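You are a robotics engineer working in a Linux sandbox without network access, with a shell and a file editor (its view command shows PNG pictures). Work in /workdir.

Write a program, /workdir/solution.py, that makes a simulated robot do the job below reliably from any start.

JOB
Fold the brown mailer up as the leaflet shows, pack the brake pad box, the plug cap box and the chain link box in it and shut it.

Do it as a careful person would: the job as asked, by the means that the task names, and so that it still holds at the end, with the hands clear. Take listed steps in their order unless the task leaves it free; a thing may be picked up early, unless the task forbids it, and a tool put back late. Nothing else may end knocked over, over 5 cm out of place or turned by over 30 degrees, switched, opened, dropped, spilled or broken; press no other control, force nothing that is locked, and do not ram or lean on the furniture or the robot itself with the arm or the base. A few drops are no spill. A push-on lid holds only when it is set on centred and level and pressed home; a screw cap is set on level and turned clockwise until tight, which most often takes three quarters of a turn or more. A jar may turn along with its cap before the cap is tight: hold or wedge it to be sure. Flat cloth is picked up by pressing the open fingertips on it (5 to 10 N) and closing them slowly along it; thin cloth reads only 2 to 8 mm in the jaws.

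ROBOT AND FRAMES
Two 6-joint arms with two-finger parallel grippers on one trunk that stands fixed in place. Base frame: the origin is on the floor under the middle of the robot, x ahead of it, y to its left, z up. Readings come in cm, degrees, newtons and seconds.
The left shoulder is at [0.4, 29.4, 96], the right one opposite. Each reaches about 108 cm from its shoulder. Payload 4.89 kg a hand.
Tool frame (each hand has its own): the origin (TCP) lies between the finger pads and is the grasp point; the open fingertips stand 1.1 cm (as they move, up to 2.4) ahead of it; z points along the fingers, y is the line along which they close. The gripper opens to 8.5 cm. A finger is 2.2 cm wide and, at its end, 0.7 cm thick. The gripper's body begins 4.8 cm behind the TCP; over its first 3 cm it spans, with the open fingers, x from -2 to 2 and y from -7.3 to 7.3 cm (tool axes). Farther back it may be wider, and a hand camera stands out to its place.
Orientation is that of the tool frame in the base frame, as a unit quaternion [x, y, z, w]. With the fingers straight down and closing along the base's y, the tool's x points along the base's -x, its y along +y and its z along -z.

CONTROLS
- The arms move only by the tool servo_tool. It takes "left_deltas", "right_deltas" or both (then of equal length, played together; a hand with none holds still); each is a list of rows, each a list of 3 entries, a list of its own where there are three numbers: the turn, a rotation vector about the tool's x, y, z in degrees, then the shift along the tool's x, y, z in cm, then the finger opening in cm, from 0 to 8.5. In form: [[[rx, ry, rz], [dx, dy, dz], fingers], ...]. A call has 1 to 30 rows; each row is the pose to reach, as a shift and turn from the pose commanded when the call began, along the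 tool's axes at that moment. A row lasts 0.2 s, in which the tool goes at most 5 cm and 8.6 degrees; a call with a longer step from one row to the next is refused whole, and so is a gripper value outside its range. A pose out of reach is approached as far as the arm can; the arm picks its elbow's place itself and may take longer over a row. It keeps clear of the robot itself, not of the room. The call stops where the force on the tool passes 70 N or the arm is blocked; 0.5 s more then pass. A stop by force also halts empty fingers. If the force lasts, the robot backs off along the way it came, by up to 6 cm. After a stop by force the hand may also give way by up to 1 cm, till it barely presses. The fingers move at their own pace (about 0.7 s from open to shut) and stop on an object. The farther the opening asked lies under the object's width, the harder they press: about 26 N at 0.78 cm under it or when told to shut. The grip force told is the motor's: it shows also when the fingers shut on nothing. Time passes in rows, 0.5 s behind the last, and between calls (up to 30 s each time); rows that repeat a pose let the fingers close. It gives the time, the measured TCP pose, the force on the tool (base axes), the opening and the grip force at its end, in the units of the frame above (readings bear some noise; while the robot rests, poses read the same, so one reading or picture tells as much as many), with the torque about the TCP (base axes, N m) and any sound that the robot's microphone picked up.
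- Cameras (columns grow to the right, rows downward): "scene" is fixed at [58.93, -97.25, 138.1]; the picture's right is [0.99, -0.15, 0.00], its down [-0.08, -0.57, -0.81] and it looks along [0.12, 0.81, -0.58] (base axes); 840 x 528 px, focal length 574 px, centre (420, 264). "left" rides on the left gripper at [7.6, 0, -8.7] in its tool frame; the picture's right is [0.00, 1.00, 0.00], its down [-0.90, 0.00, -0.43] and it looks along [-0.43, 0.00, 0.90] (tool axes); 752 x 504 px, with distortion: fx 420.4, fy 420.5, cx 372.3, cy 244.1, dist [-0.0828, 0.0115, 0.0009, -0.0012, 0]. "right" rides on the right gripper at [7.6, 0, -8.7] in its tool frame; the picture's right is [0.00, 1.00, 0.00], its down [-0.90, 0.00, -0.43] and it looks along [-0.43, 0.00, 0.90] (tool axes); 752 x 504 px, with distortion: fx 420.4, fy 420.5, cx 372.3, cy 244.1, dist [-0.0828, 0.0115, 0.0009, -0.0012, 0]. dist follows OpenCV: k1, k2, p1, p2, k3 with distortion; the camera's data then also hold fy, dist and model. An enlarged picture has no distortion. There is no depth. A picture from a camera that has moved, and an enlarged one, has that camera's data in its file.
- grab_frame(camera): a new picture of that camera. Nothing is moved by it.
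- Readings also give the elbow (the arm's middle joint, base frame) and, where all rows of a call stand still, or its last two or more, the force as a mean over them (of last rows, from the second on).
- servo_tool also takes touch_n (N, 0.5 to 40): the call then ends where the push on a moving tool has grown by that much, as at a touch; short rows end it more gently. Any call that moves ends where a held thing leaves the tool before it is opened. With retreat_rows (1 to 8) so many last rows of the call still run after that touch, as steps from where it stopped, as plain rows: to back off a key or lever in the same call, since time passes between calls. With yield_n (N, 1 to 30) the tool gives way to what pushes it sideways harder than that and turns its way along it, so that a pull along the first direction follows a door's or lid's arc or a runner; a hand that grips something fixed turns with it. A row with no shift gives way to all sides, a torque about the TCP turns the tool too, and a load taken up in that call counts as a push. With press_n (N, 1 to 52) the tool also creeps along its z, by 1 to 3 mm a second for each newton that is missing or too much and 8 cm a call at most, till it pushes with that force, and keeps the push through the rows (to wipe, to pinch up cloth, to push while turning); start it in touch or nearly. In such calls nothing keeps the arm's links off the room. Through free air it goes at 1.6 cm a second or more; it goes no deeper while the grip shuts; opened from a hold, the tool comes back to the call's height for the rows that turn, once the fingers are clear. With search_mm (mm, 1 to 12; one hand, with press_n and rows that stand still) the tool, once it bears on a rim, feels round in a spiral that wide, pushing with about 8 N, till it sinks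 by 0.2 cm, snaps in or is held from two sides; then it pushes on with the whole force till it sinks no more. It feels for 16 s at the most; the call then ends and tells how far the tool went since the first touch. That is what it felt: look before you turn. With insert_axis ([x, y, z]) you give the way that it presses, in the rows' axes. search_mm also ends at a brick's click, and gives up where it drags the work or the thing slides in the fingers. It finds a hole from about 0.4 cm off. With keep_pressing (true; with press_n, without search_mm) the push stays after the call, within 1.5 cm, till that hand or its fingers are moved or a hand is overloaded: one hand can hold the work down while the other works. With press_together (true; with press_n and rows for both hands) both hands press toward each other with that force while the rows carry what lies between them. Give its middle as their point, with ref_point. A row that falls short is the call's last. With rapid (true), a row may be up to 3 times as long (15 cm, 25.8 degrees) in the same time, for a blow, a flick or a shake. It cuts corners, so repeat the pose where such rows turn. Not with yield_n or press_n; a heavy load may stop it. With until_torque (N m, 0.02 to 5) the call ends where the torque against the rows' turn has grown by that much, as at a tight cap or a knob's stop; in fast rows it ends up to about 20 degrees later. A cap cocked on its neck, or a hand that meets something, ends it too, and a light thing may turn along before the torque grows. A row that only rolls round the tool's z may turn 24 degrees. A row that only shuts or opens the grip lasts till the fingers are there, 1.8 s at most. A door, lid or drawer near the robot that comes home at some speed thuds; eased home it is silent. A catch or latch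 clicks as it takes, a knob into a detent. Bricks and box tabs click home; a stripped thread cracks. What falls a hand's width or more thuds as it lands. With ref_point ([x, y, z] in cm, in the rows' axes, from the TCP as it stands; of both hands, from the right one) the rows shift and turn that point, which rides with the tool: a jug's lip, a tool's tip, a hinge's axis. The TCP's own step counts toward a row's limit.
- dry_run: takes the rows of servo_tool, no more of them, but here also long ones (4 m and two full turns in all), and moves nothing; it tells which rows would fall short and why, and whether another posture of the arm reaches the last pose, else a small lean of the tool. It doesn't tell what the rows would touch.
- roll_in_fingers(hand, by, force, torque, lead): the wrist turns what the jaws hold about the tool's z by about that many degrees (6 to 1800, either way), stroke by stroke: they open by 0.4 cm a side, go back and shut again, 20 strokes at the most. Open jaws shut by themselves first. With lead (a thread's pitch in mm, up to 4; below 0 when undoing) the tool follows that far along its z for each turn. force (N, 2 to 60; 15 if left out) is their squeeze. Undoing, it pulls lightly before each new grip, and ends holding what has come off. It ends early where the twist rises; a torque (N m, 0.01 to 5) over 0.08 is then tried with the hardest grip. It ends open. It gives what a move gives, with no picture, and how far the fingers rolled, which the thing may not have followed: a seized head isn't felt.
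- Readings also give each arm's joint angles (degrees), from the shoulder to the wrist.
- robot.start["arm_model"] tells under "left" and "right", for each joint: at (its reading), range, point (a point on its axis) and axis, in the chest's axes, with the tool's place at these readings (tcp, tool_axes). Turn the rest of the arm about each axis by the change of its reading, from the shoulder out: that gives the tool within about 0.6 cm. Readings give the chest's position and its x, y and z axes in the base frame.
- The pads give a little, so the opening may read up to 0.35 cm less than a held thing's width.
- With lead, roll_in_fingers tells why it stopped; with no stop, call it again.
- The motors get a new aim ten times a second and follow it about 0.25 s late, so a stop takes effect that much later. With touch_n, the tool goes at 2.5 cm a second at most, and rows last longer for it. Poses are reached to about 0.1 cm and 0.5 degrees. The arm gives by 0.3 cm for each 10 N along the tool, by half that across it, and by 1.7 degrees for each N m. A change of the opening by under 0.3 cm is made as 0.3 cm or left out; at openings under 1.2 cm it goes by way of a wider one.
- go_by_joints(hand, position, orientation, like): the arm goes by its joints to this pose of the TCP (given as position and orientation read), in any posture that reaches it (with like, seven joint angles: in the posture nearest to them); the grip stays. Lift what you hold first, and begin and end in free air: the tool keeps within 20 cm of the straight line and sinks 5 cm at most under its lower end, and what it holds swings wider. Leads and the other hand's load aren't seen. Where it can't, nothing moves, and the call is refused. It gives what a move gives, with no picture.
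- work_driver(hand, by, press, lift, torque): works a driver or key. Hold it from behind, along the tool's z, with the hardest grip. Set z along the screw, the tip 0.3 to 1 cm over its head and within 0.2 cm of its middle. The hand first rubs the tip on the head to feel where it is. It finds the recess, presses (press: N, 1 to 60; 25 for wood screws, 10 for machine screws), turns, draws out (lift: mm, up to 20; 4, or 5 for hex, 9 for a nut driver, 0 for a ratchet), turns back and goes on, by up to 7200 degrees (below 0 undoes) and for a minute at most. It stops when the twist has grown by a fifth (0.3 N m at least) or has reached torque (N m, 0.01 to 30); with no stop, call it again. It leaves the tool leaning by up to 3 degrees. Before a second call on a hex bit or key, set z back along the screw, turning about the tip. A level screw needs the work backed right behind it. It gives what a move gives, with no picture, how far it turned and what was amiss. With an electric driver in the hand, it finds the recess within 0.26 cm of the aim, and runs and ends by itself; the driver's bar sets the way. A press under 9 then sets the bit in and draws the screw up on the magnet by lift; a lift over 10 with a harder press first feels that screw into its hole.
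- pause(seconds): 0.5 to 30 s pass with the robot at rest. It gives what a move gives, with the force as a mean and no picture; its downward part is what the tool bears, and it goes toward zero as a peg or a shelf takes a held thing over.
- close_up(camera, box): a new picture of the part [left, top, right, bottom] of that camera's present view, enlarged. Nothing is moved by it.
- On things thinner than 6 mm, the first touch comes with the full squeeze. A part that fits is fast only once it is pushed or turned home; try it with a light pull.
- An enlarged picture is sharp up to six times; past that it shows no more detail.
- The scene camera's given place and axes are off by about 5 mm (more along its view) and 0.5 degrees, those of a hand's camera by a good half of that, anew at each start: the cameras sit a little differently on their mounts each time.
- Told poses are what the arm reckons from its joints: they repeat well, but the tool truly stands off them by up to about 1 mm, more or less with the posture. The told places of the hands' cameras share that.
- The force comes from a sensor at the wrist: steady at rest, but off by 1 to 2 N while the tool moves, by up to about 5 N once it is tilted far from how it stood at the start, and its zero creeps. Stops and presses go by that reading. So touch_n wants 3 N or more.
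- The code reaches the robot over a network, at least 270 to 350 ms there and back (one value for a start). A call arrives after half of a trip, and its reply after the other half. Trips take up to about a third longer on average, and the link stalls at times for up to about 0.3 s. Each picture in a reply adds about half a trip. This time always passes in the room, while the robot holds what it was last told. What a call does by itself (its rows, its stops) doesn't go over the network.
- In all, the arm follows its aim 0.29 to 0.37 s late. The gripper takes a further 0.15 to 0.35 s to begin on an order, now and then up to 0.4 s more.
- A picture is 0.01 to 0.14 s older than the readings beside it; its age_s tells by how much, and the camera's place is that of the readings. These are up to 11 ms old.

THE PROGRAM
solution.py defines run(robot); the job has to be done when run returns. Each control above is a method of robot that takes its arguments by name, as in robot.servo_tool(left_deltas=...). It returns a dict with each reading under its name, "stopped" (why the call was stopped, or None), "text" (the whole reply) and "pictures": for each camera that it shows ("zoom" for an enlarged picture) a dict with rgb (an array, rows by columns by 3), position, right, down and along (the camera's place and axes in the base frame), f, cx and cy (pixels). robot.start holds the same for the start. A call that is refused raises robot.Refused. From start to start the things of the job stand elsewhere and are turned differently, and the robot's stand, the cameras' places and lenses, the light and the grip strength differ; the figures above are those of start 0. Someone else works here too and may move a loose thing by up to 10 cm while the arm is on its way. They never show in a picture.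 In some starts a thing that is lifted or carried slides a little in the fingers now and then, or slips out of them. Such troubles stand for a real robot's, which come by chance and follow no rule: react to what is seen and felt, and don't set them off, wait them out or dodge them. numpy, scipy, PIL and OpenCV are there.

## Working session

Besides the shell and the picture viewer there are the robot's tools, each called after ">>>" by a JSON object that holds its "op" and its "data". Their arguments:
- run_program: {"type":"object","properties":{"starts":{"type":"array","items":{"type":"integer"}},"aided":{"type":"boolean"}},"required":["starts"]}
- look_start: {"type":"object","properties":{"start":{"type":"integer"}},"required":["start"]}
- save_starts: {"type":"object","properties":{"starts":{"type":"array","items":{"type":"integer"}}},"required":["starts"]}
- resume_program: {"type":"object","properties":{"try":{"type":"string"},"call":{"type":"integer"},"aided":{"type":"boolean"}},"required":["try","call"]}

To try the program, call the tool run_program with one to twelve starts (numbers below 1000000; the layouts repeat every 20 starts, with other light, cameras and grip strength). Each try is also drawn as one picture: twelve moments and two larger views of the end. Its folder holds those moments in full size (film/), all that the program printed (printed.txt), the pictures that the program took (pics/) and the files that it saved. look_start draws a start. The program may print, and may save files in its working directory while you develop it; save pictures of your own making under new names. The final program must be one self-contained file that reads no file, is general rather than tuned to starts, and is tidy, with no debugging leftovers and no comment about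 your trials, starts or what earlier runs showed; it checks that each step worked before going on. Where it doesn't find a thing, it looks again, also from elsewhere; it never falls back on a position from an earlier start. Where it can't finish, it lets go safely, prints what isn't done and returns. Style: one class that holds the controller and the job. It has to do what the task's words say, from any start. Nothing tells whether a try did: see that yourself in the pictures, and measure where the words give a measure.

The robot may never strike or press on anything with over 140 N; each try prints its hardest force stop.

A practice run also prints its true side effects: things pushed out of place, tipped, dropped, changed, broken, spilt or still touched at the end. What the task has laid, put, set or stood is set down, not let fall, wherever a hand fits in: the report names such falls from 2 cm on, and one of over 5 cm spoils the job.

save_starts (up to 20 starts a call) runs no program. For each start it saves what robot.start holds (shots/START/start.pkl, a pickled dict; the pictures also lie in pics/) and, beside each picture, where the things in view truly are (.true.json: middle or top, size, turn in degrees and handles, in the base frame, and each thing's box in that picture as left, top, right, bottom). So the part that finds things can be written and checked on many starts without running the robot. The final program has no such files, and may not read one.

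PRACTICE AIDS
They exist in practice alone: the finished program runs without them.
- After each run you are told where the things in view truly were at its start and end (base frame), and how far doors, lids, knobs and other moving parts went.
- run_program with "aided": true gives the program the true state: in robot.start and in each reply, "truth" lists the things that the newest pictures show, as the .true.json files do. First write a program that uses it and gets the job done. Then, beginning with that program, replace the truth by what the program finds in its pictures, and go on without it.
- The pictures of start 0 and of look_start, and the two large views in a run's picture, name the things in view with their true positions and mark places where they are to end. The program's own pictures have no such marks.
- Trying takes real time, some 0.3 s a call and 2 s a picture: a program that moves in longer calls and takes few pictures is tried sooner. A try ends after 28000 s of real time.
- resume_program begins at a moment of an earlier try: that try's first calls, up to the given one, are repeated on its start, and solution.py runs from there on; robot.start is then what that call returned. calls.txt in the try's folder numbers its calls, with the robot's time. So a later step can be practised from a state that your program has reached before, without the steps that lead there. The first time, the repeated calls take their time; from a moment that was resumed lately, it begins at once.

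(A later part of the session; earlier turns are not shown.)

View /workdir/tmp/s.png

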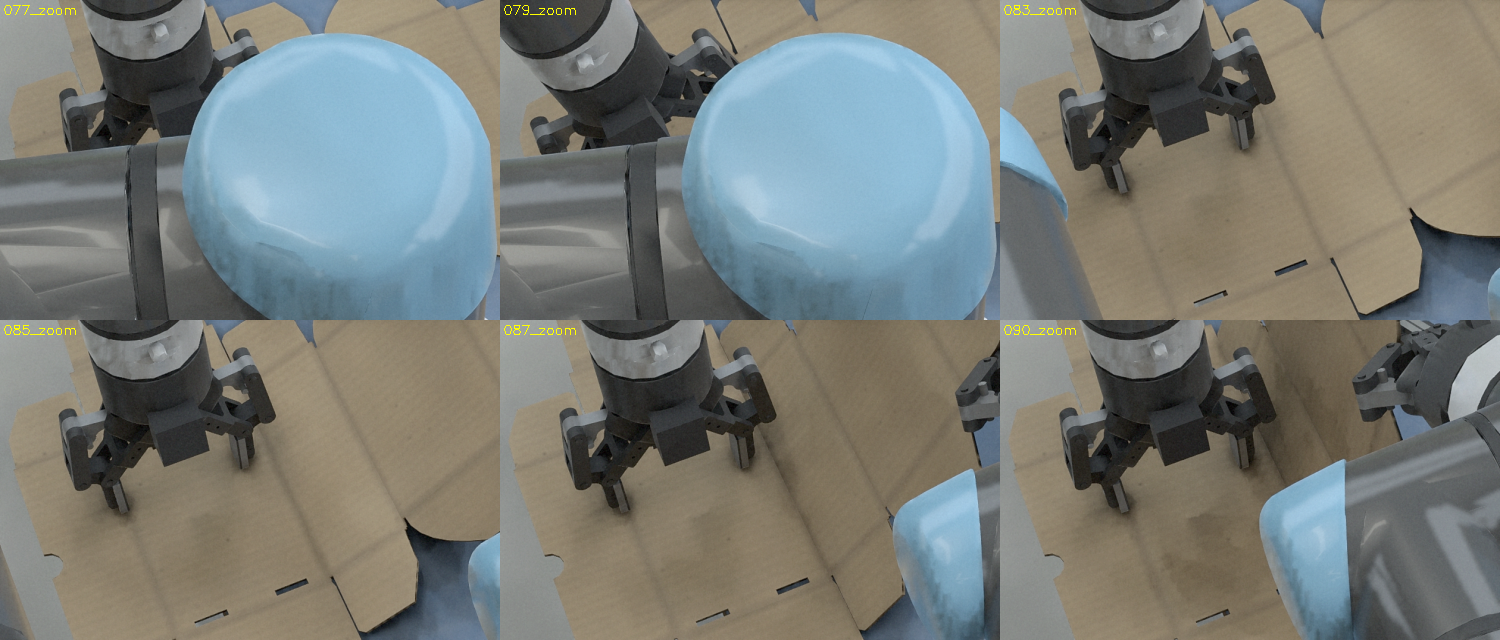

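```bash
cd /workdir && wc -l core.py && sed -n 1,520p core.py
```

```text
968 core.py
import re
from contextlib import suppress
from functools import partial
from itertools import product

import cv2
import numpy as np
from scipy.spatial.transform import Rotation

HANDS = ("left", "right")
SIDE = {"left": -1, "right": 1}
X, Y, Z = np.eye(3)
CARD = 0.3  # thickness of the card, cm
GIVE = 0.045  # how far the arm gives under a press, cm per N
SHOULDER = {"left": np.array([6.0, 42, 96]), "right": np.array([6.0, -42, 96])}
REACH = 89.5  # how far from the shoulder the wrist is taken
WRIST = 24.0  # from the TCP back to the wrist
CAMERA, CAMERA_AXIS = np.array([7.6, 0, -8.7]), np.array([-0.43, 0, 0.9])  # in the tool frame
BOXES = {"brake pad box": (8.8, 5.2, 1.7), "plug cap box": (7.6, 2.8, 1.7), "chain link box": (5.0, 4.0, 1.6)}
# Where each box goes in the tray: x, y and the height of what it lies on.
BERTHS = {"brake pad box": (-2.1, 0.3, CARD), "plug cap box": (3.0, 0.3, CARD), "chain link box": (-2.1, 0.3, CARD + 1.7)}

# The mailer's frame has its origin under the middle of the base and y towards the lid.
# Its half at x > 0, panel by panel: what the panel hangs on, a point and the axis of that crease, its flat outline.
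PANELS = {
    "base": (None, (0, 0), X, [(0, -5.65), (9.33, -5.65), (9.33, 5.65), (0, 5.65)]),
    "front": ("base", (0, -5.65), -X, [(0, -12.1), (9, -12.1), (9, -5.65), (0, -5.65)]),
    "back": ("base", (0, 5.65), X, [(0, 5.65), (9, 5.65), (9, 12.16), (0, 12.16)]),
    "front_ear": ("front", (9, 0), -Y, [(9, -5.8), (14.15, -5.8), (14.15, -10.35), (11.7, -11.75), (9, -11.9)]),
    "back_ear": ("back", (9, 0), -Y, [(9, 5.8), (14.15, 5.8), (14.15, 10.35), (11.7, 11.75), (9, 11.9)]),
    "outer": ("base", (9.33, 0), -Y, [(9.33, -5.75), (15.84, -5.75), (15.84, 5.75), (9.33, 5.75)]),
    "inner": ("outer", (15.84, 0), -Y, [(15.84, -5.35), (22.8, -5.05), (22.8, 5.05), (15.84, 5.35)]),
    "lid": ("back", (0, 12.16), X, [(0, 12.16), (8.19, 12.16), (8.19, 23.14), (0, 23.14)]),
    "wing": ("lid", (8.19, 0), -Y, [(8.19, 12.3), (10, 12.9), (12, 14.5), (13.75, 17), (13.75, 20.4), (8.19, 22.4)]),
    "tuck": ("lid", (0, 23.14), X, [(0, 23.14), (7.7, 23.14), (7.7, 26.5), (7, 28.2), (5.3, 28.9), (0, 28.9)]),
}
WALLS = dict(front=87, back=85, front_ear=90, back_ear=90)
TRAY = dict(front=90, back=90, front_ear=90, back_ear=90, outer=90, inner=180)
SHUT = dict(TRAY, wing=90, tuck=90, lid=90)
CORNER = np.array([14.15, 5.78, 0])  # inside corner between an ear and a side flap
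PIVOT = np.array([0, 8.4, 0])  # middle of the flat blank
# Plan of the table: one cell a centimetre, rows along x and columns along y.
PLAN = np.stack(np.meshgrid(np.arange(35.0, 125), np.arange(-80.0, 81), indexing="ij"), axis=-1)


def unit(v):
    v = np.asarray(v, float)
    return v / np.linalg.norm(v)


def turn(axis, degrees):
    return Rotation.from_rotvec(unit(axis) * np.radians(degrees)).as_matrix()


def cos(degrees):
    return np.cos(np.radians(degrees))


def sin(degrees):
    return np.sin(np.radians(degrees))


def wrap(degrees, period=360.0):
    return (degrees + period / 2) % period - period / 2


def lean(towards, degrees):
    """Direction from the fingertips to the wrist, so many degrees off the vertical."""
    return unit(towards) * sin(degrees) + Z * cos(degrees)


def tool(back, camera):
    """Tool axes with the wrist along `back` and the hand camera on the side `camera`."""
    z = -unit(back)
    x = unit(np.asarray(camera, float) - z * np.dot(camera, z))
    return np.column_stack([x, np.cross(z, x), z])


def tip_ahead(opening):
    """How far the fingertips stand ahead of the TCP."""
    return np.sqrt(5.715 ** 2 - (opening / 2 - 0.54) ** 2) - 3.29


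def tip_extent(R, direction, opening=0.0):
    """How far the fingers' ends stand out from the middle of the tips in that direction."""
    x, y, z = R.T @ direction
    half = opening / 2
    return 1.1 * abs(x) + max((half + 0.65) * abs(y), (half + 1.25) * abs(y) - 0.7 * z)


def mailer(**folds):
    """The mailer's panels with their creases folded by so many degrees."""
    frames, pieces = {None: (np.eye(3), Z * CARD / 2)}, []
    for name, (parent, point, axis, outline) in PANELS.items():
        (R, t), S, crease = frames[parent], turn(axis, folds.get(name, 0)), np.array([*point, 0])
        frames[name] = R, t = R @ S, t + R @ (crease - S @ crease)
        points = np.pad(outline, ((0, 0), (0, 1))) @ R.T + t
        pieces += [points, points * [-1, 1, 1]]
    return pieces


def cuboid(size):
    return [np.array([(i, j, k) for i in (-0.5, 0.5) for j in (-0.5, 0.5) for k in (0, 1)]) * size]


def placed(pieces, x, y, yaw, z=0.0):
    R = turn(Z, yaw)
    return [points @ R.T + [x, y, z] for points in pieces]


def project(view, points):
    d = points - view["position"]
    depth = np.maximum(d @ view["along"], 1.0)
    return np.stack([view["cx"] + view["f"] * (d @ view["right"]) / depth,
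                     view["cy"] + view["f"] * (d @ view["down"]) / depth], axis=-1)


def paint(shape, outlines):
    """Mask of convex pieces whose corners are given as (column, row)."""
    mask = np.zeros(shape, np.uint8)
    for corners in outlines:
        cv2.fillConvexPoly(mask, cv2.convexHull(np.round(corners * 16).astype(np.int32)), 1, shift=4)
    return mask


def silhouette(view, pieces):
    return paint(view["mat"].shape, [project(view, points) for points in pieces])


def footprint(pieces):
    return paint(PLAN.shape[:2], [(points[:, :2] - PLAN[0, 0])[:, ::-1] for points in pieces])


def from_above(views, colour, z):
    """Which cells of the plan show that colour in any view, at height z."""
    cells = np.dstack([PLAN, np.full(PLAN.shape[:2], z)])
    return np.max([cv2.remap(view[colour].astype(np.uint8), project(view, cells).astype(np.float32), None,
                             cv2.INTER_NEAREST) for view in views], axis=0)


def clearance(mask):
    """Distance of each cell from the nearest set one."""
    return cv2.distanceTransform((mask == 0).astype(np.uint8), cv2.DIST_L2, cv2.DIST_MASK_PRECISE)


def fit(views, evidence, shape, guesses, steps):
    """Climb from the best guess to the values at which shape(*values) covers most evidence.

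    Also gives the mean evidence under that silhouette."""
    def score(values):
        pieces = shape(*values)
        masks = [silhouette(view, pieces) for view in views]
        areas = [cv2.countNonZero(mask) for mask in masks]
        return sum(cv2.mean(e, mask)[0] * area for e, mask, area in zip(evidence, masks, areas)), sum(areas)

    values = np.array(max(guesses, key=score), float)
    best = score(values)
    for scale in 0.5 ** np.arange(5):
        better = True
        while better:
            better = False
            for step in np.vstack([np.diag(steps), -np.diag(steps)]) * scale:
                trial = score(values + step)
                if trial[0] > best[0] + 1e-3:
                    values, best, better = values + step, trial, True
    return values, best[0] / max(best[1], 1)


class Packer:
    def __init__(self, robot):
        self.robot = robot
        self.state = robot.start
        self.aim = {h: self.pose(h) for h in HANDS}
        self.sent = dict(self.aim)
        self.grip = {h: float(np.clip(round(self.state[h + "_opening"], 1), 0, 8.5)) for h in HANDS}
        self.table_z = 74.0
        self.edge = None
        self.origin = self.axes = self.yaw = None
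        self.mat_colour = {}
        self.mat = self.table = None
        self.boxes = {}
        self.in_hand = {}
        self.clicks = 0

    # ---- controller
    def pose(self, hand):
        return (np.array(self.state[hand + "_position"], float),
                Rotation.from_quat(self.state[hand + "_orientation"]).as_matrix())

    def force(self, hand):
        return np.array(self.state[hand + "_wrist_force"], float)

    def call(self, control, **arguments):
        self.state = getattr(self.robot, control)(**arguments)
        self.clicks += sum(line.count("click") for line in self.state["text"].split("\n") if line.startswith("heard"))
        return self.state

    def rows(self, paths, speed, spin):
        """Cut {hand: [(tcp, axes, opening), ...]} into rows that the hands play together."""
        rows = {h: [] for h in paths}
        last = {h: (*self.aim[h], self.grip[h]) for h in paths}
        for i in range(max(map(len, paths.values()))):
            legs, count = {}, 1
            for h, path in paths.items():
                p0, R0, g0 = last[h]
                p, R, g = path[min(i, len(path) - 1)]
                last[h] = (p, R, g0 if g is None else g)
                rotation = Rotation.from_matrix(R0.T @ R).as_rotvec()
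                legs[h] = (p0, R0, p - p0, rotation, last[h][2])
                seconds = max(np.linalg.norm(p - p0) / speed, np.degrees(np.linalg.norm(rotation)) / spin)
                count = max(count, int(np.ceil(seconds / 0.2 - 1e-6)))
            for h, (p0, R0, shift, rotation, g) in legs.items():
                rows[h] += [(p0 + shift * k, R0 @ Rotation.from_rotvec(rotation * k).as_matrix(), g)
                            for k in np.arange(1, count + 1) / count]
        return rows

    def move(self, paths, speed=20.0, spin=40.0, **options):
        """Play the paths; tells why the move was stopped, or None. A hand without a path keeps its aim."""
        rows = self.rows(paths, speed, spin)
        while any(rows.values()):
            count = min(30, max(map(len, rows.values())))
            batch = {h: rows[h][:count] if h in rows else [(*self.aim[h], self.grip[h])] * count
                     for h in HANDS if h in rows or self.sent[h] is not self.aim[h]}
            deltas = {}
            for h in batch:
                p0, R0 = self.sent[h]
                deltas[h + "_deltas"] = [[Rotation.from_matrix(R0.T @ R).as_rotvec(degrees=True).tolist(),
                                          (R0.T @ (p - p0)).tolist(), float(g)] for p, R, g in batch[h]]
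            reply = self.call("servo_tool", **deltas, **options)
            if reply["stopped"]:
                self.sent = {h: self.pose(h) for h in HANDS}
                if "left the tool" not in reply["text"]:
                    self.aim.update({h: self.sent[h] for h in rows})
                    if "touch_n" not in options:
                        raise RuntimeError(f"a move was stopped ({reply['stopped']})")
                    return reply["stopped"]
                count = max(1, int(re.search(r"stopped in row (\d+)", reply["text"])[1]) - 1)
            for h in batch:
                p, R, self.grip[h] = batch[h][count - 1]
                self.aim[h] = (p, R)
                if not reply["stopped"]:
                    self.sent[h] = self.pose(h) if f"{h} hand out of reach" in reply["text"] else self.aim[h]
            rows = {h: rows[h][count:] for h in rows}
        return None

    def insist(self, hand, limit=1.6):
        """Make up for what the arm gives, till the tool stands where it was aimed."""
        goal, R = self.aim[hand]
        for _ in range(3):
            short = goal - self.pose(hand)[0]
            extra = self.aim[hand][0] - goal + 1.3 * short
            if np.linalg.norm(short) < 0.12 or np.linalg.norm(self.aim[hand][0] - goal) > limit - 0.05:
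                break
            self.move({hand: [(goal + extra * min(1, limit / np.linalg.norm(extra)), R, None)]}, speed=2)

    def shift(self, hand, by, opening=None, **options):
        p, R = self.aim[hand]
        return self.move({hand: [(p + by, R, opening)]}, **options)

    def above(self, hand, p, R, z):
        """The point over p at height z at least, drawn in as far as the arm's reach asks."""
        p = np.array([*p[:2], max(p[2], z)])
        arm = p - R[:, 2] * WRIST - SHOULDER[hand]
        return p - unit(arm * [1, 1, 0]) * max(0, np.hypot(*arm[:2]) - np.sqrt(REACH ** 2 - arm[2] ** 2))

    def approach(self, paths, height=26.0):
        """Go from above to the start of each hand's path, and along it."""
        full = {}
        for h, path in paths.items():
            (p0, R0), (p, R, g) = self.aim[h], path[0]
            z = self.table_z + height
            start, end = self.above(h, p0, R0, z), self.above(h, p, R, z)
            half_way = tool(-R0[:, 2] - R[:, 2], -X)  # a wide turn passes the middle of the wrist's range
            wide = R0[1, 0] * R[1, 0] < 0 and np.trace(R0.T @ R) < 1
            full[h] = [(start, R0, None)] + [((start + end) / 2, half_way, g)] * int(wide) + [(end, R, g)] + path
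        self.move(full)

    def rest(self, *hands):
        self.approach({h: [(np.array([56.0, -SIDE[h] * 42, self.table_z + 32]), tool(Z, -X), None)] for h in hands})

    # ---- seeing
    def look(self, hand):
        """A picture from that hand with a mask for each colour; colours are judged against the blue mat."""
        view = dict(self.robot.grab_frame(camera=hand)["pictures"][hand])
        f, cx, cy = view["f"], view["cx"], view["cy"]
        rgb = cv2.undistort(view["rgb"], np.array([[f, 0, cx], [0, view.get("fy", f), cy], [0, 0, 1]]),
                            np.array(view.get("dist", np.zeros(5))), None, np.array([[f, 0, cx], [0, f, cy], [0, 0, 1]]))
        red, green, blue = np.log(cv2.GaussianBlur(rgb.astype(np.float32), (0, 0), 1.0) + 6).transpose(2, 0, 1)
        colour = np.dstack([red - green, blue - green, green])
        if hand not in self.mat_colour:
            bright = green > np.median(green) - 0.5
            mat = bright & (np.abs(blue - red - np.percentile((blue - red)[bright], 88)) < 0.1)
            self.mat_colour[hand] = np.median(colour[mat], axis=0)
        r, b, light = (colour - self.mat_colour[hand]).transpose(2, 0, 1)
        yellow = np.exp(2.2 * light) * (1 - np.exp(2.2 * (b + 0.23))) > 1.1  # glare does not change this measure
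        view["mat"] = (np.hypot(r, b) < 0.15) & (light > -1.0)
        view["card"] = (np.hypot(r - 0.34, (b + 0.5) / 1.2) < 0.11) & (light > -1.2) & ~yellow
        view["pale"] = ~view["mat"] & ~view["card"] & (light > -0.3)
        for name, mask in (("brake pad box", (r > 0.42) & (b > -0.1 - 0.45 * r)),
                           ("plug cap box", (r > 0.12) & (r < 0.6) & ((b < -0.8) | yellow)),
                           ("chain link box", (b < -0.22) & (r < -0.1 - 0.5 * b) & (r < 0.1))):
            view[name] = cv2.morphologyEx(mask.astype(np.uint8), cv2.MORPH_CLOSE, np.ones((7, 7), np.uint8))
        return view

    def view_pose(self, target, R, distance):
        return np.asarray(target, float) - R @ (CAMERA + CAMERA_AXIS * distance), R, 8.5

    def overview(self, spread=22.0, tilt=12.0):
        R = tool(lean(-X, tilt), -X)
        self.approach({h: [self.view_pose([82, -SIDE[h] * spread, self.table_z], R, 62)] for h in HANDS})
        return [self.look(h) for h in HANDS]

    def search(self, what, finder, views=None):
        """What the finder makes of the views; where it finds nothing, it gets others from elsewhere."""
        for spread, tilt in ((22, 12), (38, 12), (15, 0), (32, -6)):
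            found = finder(views or self.overview(spread, tilt))
            if found is not None:
                return found
            views = None
        raise RuntimeError(f"the {what} cannot be seen")

    def find_edge(self, views):
        """Where the mat begins, ahead of the robot."""
        xs, ys = np.arange(40, 80, 0.1), np.arange(-50.0, 51)
        points = np.stack(np.meshgrid(xs, ys, [self.table_z], indexing="ij"), axis=-1)[:, :, 0]
        edges = []
        for view in views:
            mat = cv2.remap(view["mat"].astype(np.uint8), project(view, points).astype(np.float32), None, cv2.INTER_NEAREST)
            mat = cv2.morphologyEx(mat, cv2.MORPH_OPEN, np.ones((21, 1), np.uint8))
            firsts = xs[mat.argmax(axis=0)][mat.any(axis=0)]
            if len(firsts) > 15:
                edges.append(np.median(firsts[np.abs(firsts - np.percentile(firsts, 15)) < 0.8]))
        return np.mean(edges) if edges else None

    def card_evidence(self, views):
        return [view["card"] - (view["mat"] + 0.5 * view["pale"]).astype(np.float32) for view in views]

    def find_blank(self, views):
        """x, y, yaw of the flat blank and the height it lies at."""
        plan = from_above(views, "card", self.table_z).astype(np.float32) - from_above(views, "mat", self.table_z)
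        flat, matches = mailer(), []
        for yaw in range(0, 360, 4):
            pattern = paint((61, 61), [points[:, 1::-1] for points in placed(flat, 30, 30, yaw)])
            match = cv2.filter2D(plan, -1, pattern.astype(np.float32), borderType=cv2.BORDER_CONSTANT)
            matches.append((match.max(), *PLAN.reshape(-1, 2)[match.argmax()], yaw, self.table_z))
        pose, cover = fit(views, self.card_evidence(views), lambda *pose: placed(flat, *pose),
                          [match[1:] for match in sorted(matches)[-6:]], (1, 1, 3, 1))
        return pose if cover > 0.6 else None

    def box_evidence(self, name, view):
        other = np.any([view[colour] for colour in ("mat", "card", *BOXES)], axis=0)
        return np.select([view[name] > 0, other], [1, -1], 0.6 * view["pale"]).astype(np.float32)

    def spot_box(self, name, views, floor=0.0):
        """Where the colour of a box shows that lies `floor` above the table."""
        plan = cv2.blur((from_above(views, name, self.table_z + floor + 1) & self.table).astype(np.float32), (5, 5))
        return PLAN.reshape(-1, 2)[cv2.GaussianBlur(plan, (0, 0), 1.5).argmax()] if plan.max() > 0.2 else None

    def find_box(self, name, views):
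        """x, y, yaw of a box on the table."""
        spot = self.spot_box(name, views)
        if spot is None:
            return None
        pose, cover = fit(views, [self.box_evidence(name, view) for view in views],
                          lambda *pose: placed(cuboid(BOXES[name]), *pose, self.table_z),
                          [(*spot, yaw) for yaw in range(0, 180, 15)], (0.8, 0.8, 10))
        return pose if cover > 0.5 else None

    def agrees(self, pose):
        """Whether a pose seen is the one that the mailer was given, within what the cameras can tell."""
        return np.linalg.norm(pose[:2] - self.origin[:2]) < 0.9 and abs(wrap(pose[2] - self.yaw)) < 2.5

    def outline(self, view, pieces):
        return silhouette(view, placed(pieces, *self.origin[:2], self.yaw, self.table_z)) > 0

    def mismatch(self, views, pieces):
        """The share of the mailer's expected outline in which the mat shows instead."""
        return np.concatenate([view["mat"][self.outline(view, pieces)] for view in views]).mean()

    def folded(self, hand, before, after, azimuth=0.0):
        """Look from that hand's side whether the card has left the shape `before` for the shape `after`."""
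        out = self.axes @ turn(Z, azimuth * SIDE[hand]) @ X * SIDE[hand]
        self.approach({hand: [self.view_pose(self.origin + out * 5 + Z * 4, tool(lean(out, 20), out), 42)]})
        view = self.look(hand)
        if self.mismatch([view], after) > 0.35:
            return False
        vacated = self.outline(view, before) & (clearance(self.outline(view, after)) > 7)
        return (view["card"] & vacated).sum() <= 0.35 * vacated.sum()

    def find_tray(self, views):
        """x, y, yaw of the open tray."""
        def shape(x, y, yaw, lid):
            return placed(mailer(**TRAY, lid=lid), x, y, yaw, self.table_z)

        guesses = [(self.origin[0] + dx, self.origin[1] + dy, self.yaw, 0) for dx, dy in product((0, -4, 4, -8, 8), repeat=2)]
        pose, cover = fit(views, self.card_evidence(views), shape, guesses, (1, 1, 4, 4))
        return pose[:3] if cover > 0.3 else None

    def track_tray(self, views=None):
        """Follow the tray if it has been moved."""
        pose = self.search("mailer", self.find_tray, views)
        if not self.agrees(pose):
            self.place(*pose)

    def survey(self):
        """Find the table, the flat blank and the boxes."""
        views = self.overview()
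        *pose, z = self.search("mailer", self.find_blank, views)
        if self.edge is None:
            self.table_z = z
            self.place(*pose)
            self.feel_table()
            self.edge = self.search("table's edge", self.find_edge, views)
        self.place(*pose)
        self.mat = from_above(views, "mat", self.table_z)
        solid = cv2.morphologyEx(self.mat, cv2.MORPH_OPEN, np.ones((5, 5), np.uint8))
        self.table = paint(solid.shape, [np.argwhere(solid)[:, ::-1]])
        for name in BOXES:
            self.boxes[name] = self.search(name, partial(self.find_box, name), views)

    def feel_table(self):
        """Take the table's height by touching the flat blank with each hand."""
        heights = []
        for hand in HANDS:
            spots = [self.origin + self.axes @ [x, y, 0] for x, y in ((-6, 0), (6, 0), (0, -8), (0, 16))]
            spot = min(spots, key=lambda p: np.linalg.norm(p - SHOULDER[hand]))
            start = self.aim[hand]
            self.approach({hand: [(spot + Z * (1.8 + tip_ahead(0)), tool(Z, -X), 0)]})
            if not self.shift(hand, -Z * 3.5, speed=0.7, touch_n=4):
                raise RuntimeError("the table is not where it was seen")
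            heights.append(self.pose(hand)[0][2] - tip_ahead(0) - CARD)
            self.move({hand: [(self.aim[hand][0] + Z * 5, self.aim[hand][1], None), (*start, 8.5)]})
        self.table_z = np.mean(heights)

    # ---- mailer frame
    def place(self, x, y, yaw):
        self.origin, self.yaw, self.axes = np.array([x, y, self.table_z]), yaw, turn(Z, yaw)

    def at(self, tip, R, opening=0.0):
        """The pose with the middle of the fingertips at `tip`, given in the mailer's frame."""
        return (self.origin + self.axes @ (np.asarray(tip, float) - R[:, 2] * tip_ahead(opening)),
                self.axes @ R, opening)

    def on_card(self, spot, R, opening, above):
        """The pose with the fingertips that far above the flat card."""
        return self.at([*spot, CARD + above + tip_extent(R, -Z, opening)], R, opening)

    def hold(self, hand, spot, R, opening=0.0, force=25.0):
        """Press the card down on the table at `spot`; the aim allows for the way the arm gives."""
        self.approach({hand: [self.on_card(spot, R, opening, 0.8)]})
        p, R, g = self.on_card(spot, R, opening, 0)
        outward = unit((p - SHOULDER[hand]) * [1, 1, 0])
        self.move({hand: [(p, R, g), (p - (Z + 0.22 * outward) * force * GIVE, R, g)]}, speed=3)
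        if self.force(hand)[2] < force / 3:
            raise RuntimeError("the mailer could not be held down")

    def release(self, *hands):
        self.move({h: [(self.pose(h)[0], self.aim[h][1], None), (self.pose(h)[0] + Z * 1.5, self.aim[h][1], None)]
                   for h in hands}, speed=4)

    # ---- moving the small boxes
    def nearer_hand(self, name):
        return "left" if self.boxes[name][1] > 0 else "right"

    def grasp(self, hand, name):
        """The most upright grasp within reach: TCP, tool axes and the width between the jaws."""
        x, y, yaw = self.boxes[name]
        length, width, _ = BOXES[name]
        centre = np.array([x, y, self.table_z])
        home = unit((SHOULDER[hand] - centre) * [1, 1, 0])
        grasps = []
        for quarter, span in ((0, width), (90, length)):
            along, across = (v * np.sign(v @ home) for v in turn(Z, yaw + quarter).T[:2])
            for pitch, roll in product((6, 14, 22, 30, 38), (0, 8)):
                R = tool(lean(along, pitch) + across * sin(roll), along)
                p = centre + Z * (0.45 + tip_extent(R, -Z, span)) - R[:, 2] * tip_ahead(span)
                excess = np.linalg.norm((p - R[:, 2] * WRIST - SHOULDER[hand])[:2]) - REACH
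                if span < 7.8:
                    grasps.append((max(excess, 0) * 30 + pitch + 2 * roll + quarter * span / 10, p, R, span))
        return min(grasps, key=lambda grasp: grasp[0])[1:]

    def holds(self, hand, span):
        return abs(self.state[hand + "_opening"] - span) < 0.55

    def pick(self, name):
        """Look at the box from close by and lift it. Gives the hand and the width held."""
        for _ in range(8):
            hand = self.nearer_hand(name)
            p, R, span = self.grasp(hand, name)
            self.approach({hand: [(p - R[:, 2] * 9, R, min(span + 2.6, 8.5))]}, height=14)
            expected, found = self.boxes[name], self.find_box(name, [self.look(hand)])
            if found is None:
                self.boxes[name] = self.search(name, partial(self.find_box, name))
                self.rest(*HANDS)
                continue
            self.boxes[name] = found
            if np.linalg.norm((found - expected)[:2]) > 2.5:
                continue
            p, R, span = self.grasp(hand, name)
            self.move({hand: [(p - R[:, 2] * 3, R, min(span + 2.6, 8.5))]})
            if not self.move({hand: [(p, R, None)]}, speed=2.5, touch_n=8):
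                self.move({hand: [(p, R, span - 1.1)] * 7})
                if self.holds(hand, span):
                    self.shift(hand, Z * 2.8, speed=6)
                    if self.holds(hand, span):
                        self.in_hand[hand] = name, span, turn(Z, -found[2]), p - [*found[:2], self.table_z], R
                        return hand
            self.move({hand: [(*self.aim[hand], min(span + 2.6, 8.5))] * 4 + [(p - R[:, 2] * 9, R, None)]})
        raise RuntimeError(f"the {name} could not be picked up")

    def carrying(self, hand, spot, yaw):
        """The pose that has the middle of the held box's underside at `spot` and the camera towards the robot."""
        _, _, undo, offset, R = self.in_hand[hand]
        S = min((turn(Z, yaw + half) @ undo for half in (0, 180)), key=lambda S: (S @ R)[0, 0])
        return spot + S @ offset, S @ R, None

    def carry(self, hand, spots, yaw, speed=14.0):
        """Tells whether the box is still in the jaws after the move."""
        self.move({hand: [self.carrying(hand, spot, yaw) for spot in spots]}, speed=speed)
        if not self.holds(hand, self.in_hand[hand][1]):
```

```bash
cd /workdir && cat full.py dev.py mk.sh sum.sh ed.py; ls
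```

```text
def go(c):
    watch(c,'shove fold_front_wall fold_walls roll_side_wall pack fold_tuck back_up shut_lid')
    watch(c,'find_blank find_box find_tray mismatch card_left spot_box',True)
    f=c.follow_slide
    def g(h,v):
        global fit
        F=fit
        def ff(*a):
            r=F(*a); print('   slide',r); return r
        fit=ff; f(h,v); fit=F
    c.follow_slide=g
    c.run()

np.set_printoptions(precision=2, suppress=True, linewidth=200)
import sys,pickle,base64,zlib,traceback,builtins
OUT=[]; TRACE=[]
def print(*a,**k): OUT.append(' '.join(map(str,a))); TRACE.append(OUT[-1])
SHORT = {'front wall':'F','back wall':'B','lid':'Lid','tuck flap':'Tuck'}
for s_,n_ in (('left','l'),('right','r')):
    for a_,b_ in (('front ear','FE'),('back ear','BE'),('outer wall','O'),('wall top','T'),('inner wall','I'),('lid wing','W')):
        SHORT[s_+' '+a_]=n_+b_
class Dev(Packer):
    def truth(self, cams=('scene',)):
        T={}
        for cam in cams:
            r=self.robot.grab_frame(camera=cam)
            if cam=='scene': self.scene_=r['pictures']['scene']
            for t in r.get('truth',[]): T[t['name'].replace('brown mailer ','')]=t
        self.T=T; return T
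    def true_pose(self,T):
        t=T['brown mailer']; a=t['yaw']
        if 'left outer wall' in T and 'right outer wall' in T:
            v=np.array(T['right outer wall']['pivot'])-T['left outer wall']['pivot']; a=np.degrees(np.arctan2(v[1],v[0]))
        return t['centre'][0],t['centre'][1],a
    def cheat(self,cams=('scene',)):
        T=self.truth(cams); p=self.true_pose(T); self.report('cheat',T); self.place(*p)
    def report(self,tag,T):
        s=' '.join(f"{SHORT[n]}={t['now']:.0f}" for n,t in sorted(T.items()) if 'now' in t and abs(t['now'])>1.5)
        d=''
        if 'brown mailer' in T:
            p=self.true_pose(T); d=f"pose {np.array(p)} tilt {T['brown mailer']['tilt']}"
            if self.origin is not None: d+=f" off {(self.axes.T@(np.array([p[0],p[1],74])-self.origin))[:2]} {wrap(p[2]-self.yaw):.1f}"
        if tag.startswith('pack'): d+=''.join(f" {n[:5]}{self.axes.T@(np.array(T[n]['centre'])-self.origin)}{wrap(T[n].get('yaw',0)-self.yaw-90,180):.0f}" for n in BOXES if n in T and tag[5:9]==n[:4])
        print(f'  [{tag}] #{self.n}',s,d)
    def ang(self,tag='',cams=('scene',)): self.report(tag,self.truth(cams))
    def show(self,tag,*hs):
        A=self.axes if self.axes is not None else np.eye(3)
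        print(tag,f'#{self.n}',*[f"| {h[0]} tip{A.T@(self.pose(h)[0]+self.pose(h)[1][:,2]*tip_ahead(min(8.5,self.state[h+'_opening']))-self.origin)} e{A.T@(self.pose(h)[0]-self.aim[h][0])} F{(A.T@self.force(h)).round(1)} g{self.state[h+'_opening']}" for h in hs or HANDS])
    def call(self,control,**a):
        r=super().call(control,**a)
        f=sys._getframe(1); names=[]
        while f and len(names)<2:
            if f.f_code.co_name not in ('call','move','_move','approach','shift','w'): names.append(f.f_code.co_name)
            f=f.f_back
        A=self.axes if self.axes is not None else np.eye(3)
        TRACE.append(f"{self.n} {names[0]} "+' '.join(f"|{h[0]} F{(A.T@self.force(h)).round(1)} e{(A.T@(self.pose(h)[0]-self.aim[h][0])).round(1) if 0 else ''} g{r[h+'_opening']}" for h in HANDS if h+'_deltas' in a))
        for l in r['text'].split('\n'):
            if 'out of reach' in l or not any(l.startswith(k) for k in ('left','right','time_s','chest')):
                if 'as was asked' not in l and 'stops so far' not in l and l.strip(): (TRACE.append if 'left the tool' in l and names[0] not in('carry','pick','set_down') else print)(f'   >> {self.n} {names[0]} {l[:150]}')
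        return r
    def trace(self,zoom=None,half=110,hands=()):
        mv=self.move
        def m(paths,*a,**k):
            r=mv(paths,*a,**k); self.show('m',*hands)
            if zoom is not None: self.zoom(zoom,half)
            return r
        self.move=m
    def zoom(self,p,half=70):
        P=self.scene_ if hasattr(self,'scene_') else self.robot.grab_frame(camera='scene')['pictures']['scene']; self.scene_=P
        d=self.origin+self.axes@np.array(p,float)-P['position']; u=P['cx']+P['f']*(d@P['right'])/(d@P['along']); v=P['cy']+P['f']*(d@P['down'])/(d@P['along'])
        u=np.clip(u,half*1.6,840-half*1.6); v=np.clip(v,half,528-half)
        r=self.robot.close_up(camera='scene',box=[int(u-half*1.59),int(v-half),int(u+half*1.59),int(v+half)])
        self.report('zoom',{t['name'].replace('brown mailer ',''):t for t in r['truth']})
    @property
    def n(self): return self.robot.n
class Counted:
    def __init__(s,r,n=0): s.r=r; s.n=n; s.start=r.start; s.Refused=r.Refused
    def __getattr__(s,k):
        f=getattr(s.r,k)
        def g(**a):
            s.n+=1; return f(**a)
        return g
LOG={}
def snap(c): LOG[c.n]=zlib.compress(pickle.dumps({k:v for k,v in c.__dict__.items() if k not in('robot','state','T','scene_') and not callable(v)}))
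_mv=Packer.move
def _move(self,*a,**k):
    snap(self); r=_mv(self,*a,**k); snap(self); return r
Packer.move=_move
def watch(c,names,show=False):
    for n in names.split():
        def mk(f,n):
            def w(*a,**k):
                r=f(*a,**k); tag=n+' '+' '.join(str(x)[:5] for x in a if isinstance(x,(str,int)))
                if show: (TRACE.append if n in('spot_box','find_box','find_blank') and r is not None else print)(f'   {tag} {c.n} {np.round(r,2) if r is not None else r}')
                else: c.ang(tag)
                return r
            return w
        setattr(c,n,mk(getattr(c,n),n))
def run(robot):
    c=Dev(Counted(robot,RESUME[0] if RESUME else 0))
    if RESUME: c.__dict__.update(pickle.loads(zlib.decompress(base64.b64decode(RESUME[1])))); snap(c)
    try: go(c)
    except Exception: print(traceback.format_exc()[-600:]); builtins.print(OUT[-1][-150:])
    pickle.dump(LOG,open('state.pkl','wb')); open('log.txt','w').write('\n'.join(OUT)+'\n'); open('trace.txt','w').write('\n'.join(TRACE)+'\n')
#!/bin/bash
# mk.sh [try call] <<< 'def go(c): ...'
R=None
if [ -n "$1" ]; then R=$(python3 -c "
import pickle,glob,base64
L=pickle.load(open(glob.glob('runs/$1*/state.pkl')[0],'rb')); n=max(k for k in L if k<=$2); print(($2,base64.b64encode(L[n])))"); fi
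(cat core.py dev.py; echo "RESUME=$R"; cat -) > solution.py; python3 -m py_compile solution.py
#!/bin/bash
# compact log of the last $1 runs
for d in $(ls -d runs/* | tail -$1); do echo "== $d"; sed -E 's/ pose \[[^]]*\]//; s/ tilt 0//; s/  +/ /g; s/\[ /[/g; s/ \]/]/g; s/ lT=8[12]//; s/ rT=8[12]//; s/ [lr](FE|BE|O)=(88|89|90)//g; s/ [lr]I=(98|99|100)//g; s/card_left/cl/; s/mismatch/mm/; s/roll_side_wall/roll/; s/find_tray/tray/' $d/log.txt | tr '\n' ';' | fold -w 2000; echo; done
s=open('/workdir/core.py').read()
def rep(a,b):
    global s
    assert s.count(a)==1,(s.count(a),a); s=s.replace(a,b)
def between(a,b,new):
    global s
    i=s.index(a); j=s.index(b,i) if b else len(s); s=s[:i]+new+s[j:]
def done(): open('/workdir/core.py','w').write(s)
__pycache__
colour.py
core.py
core_v1.py
core_v2.py
dev.py
ed.py
exp1.py
fake.py
full.py
lib.py
lib0.py
mk.sh
pics
pv.py
runs
sheet.py
shots
solution.py
start0
stats.py
sum.sh
survey.py
t.py
tl.py
tmp
vtest.py
```

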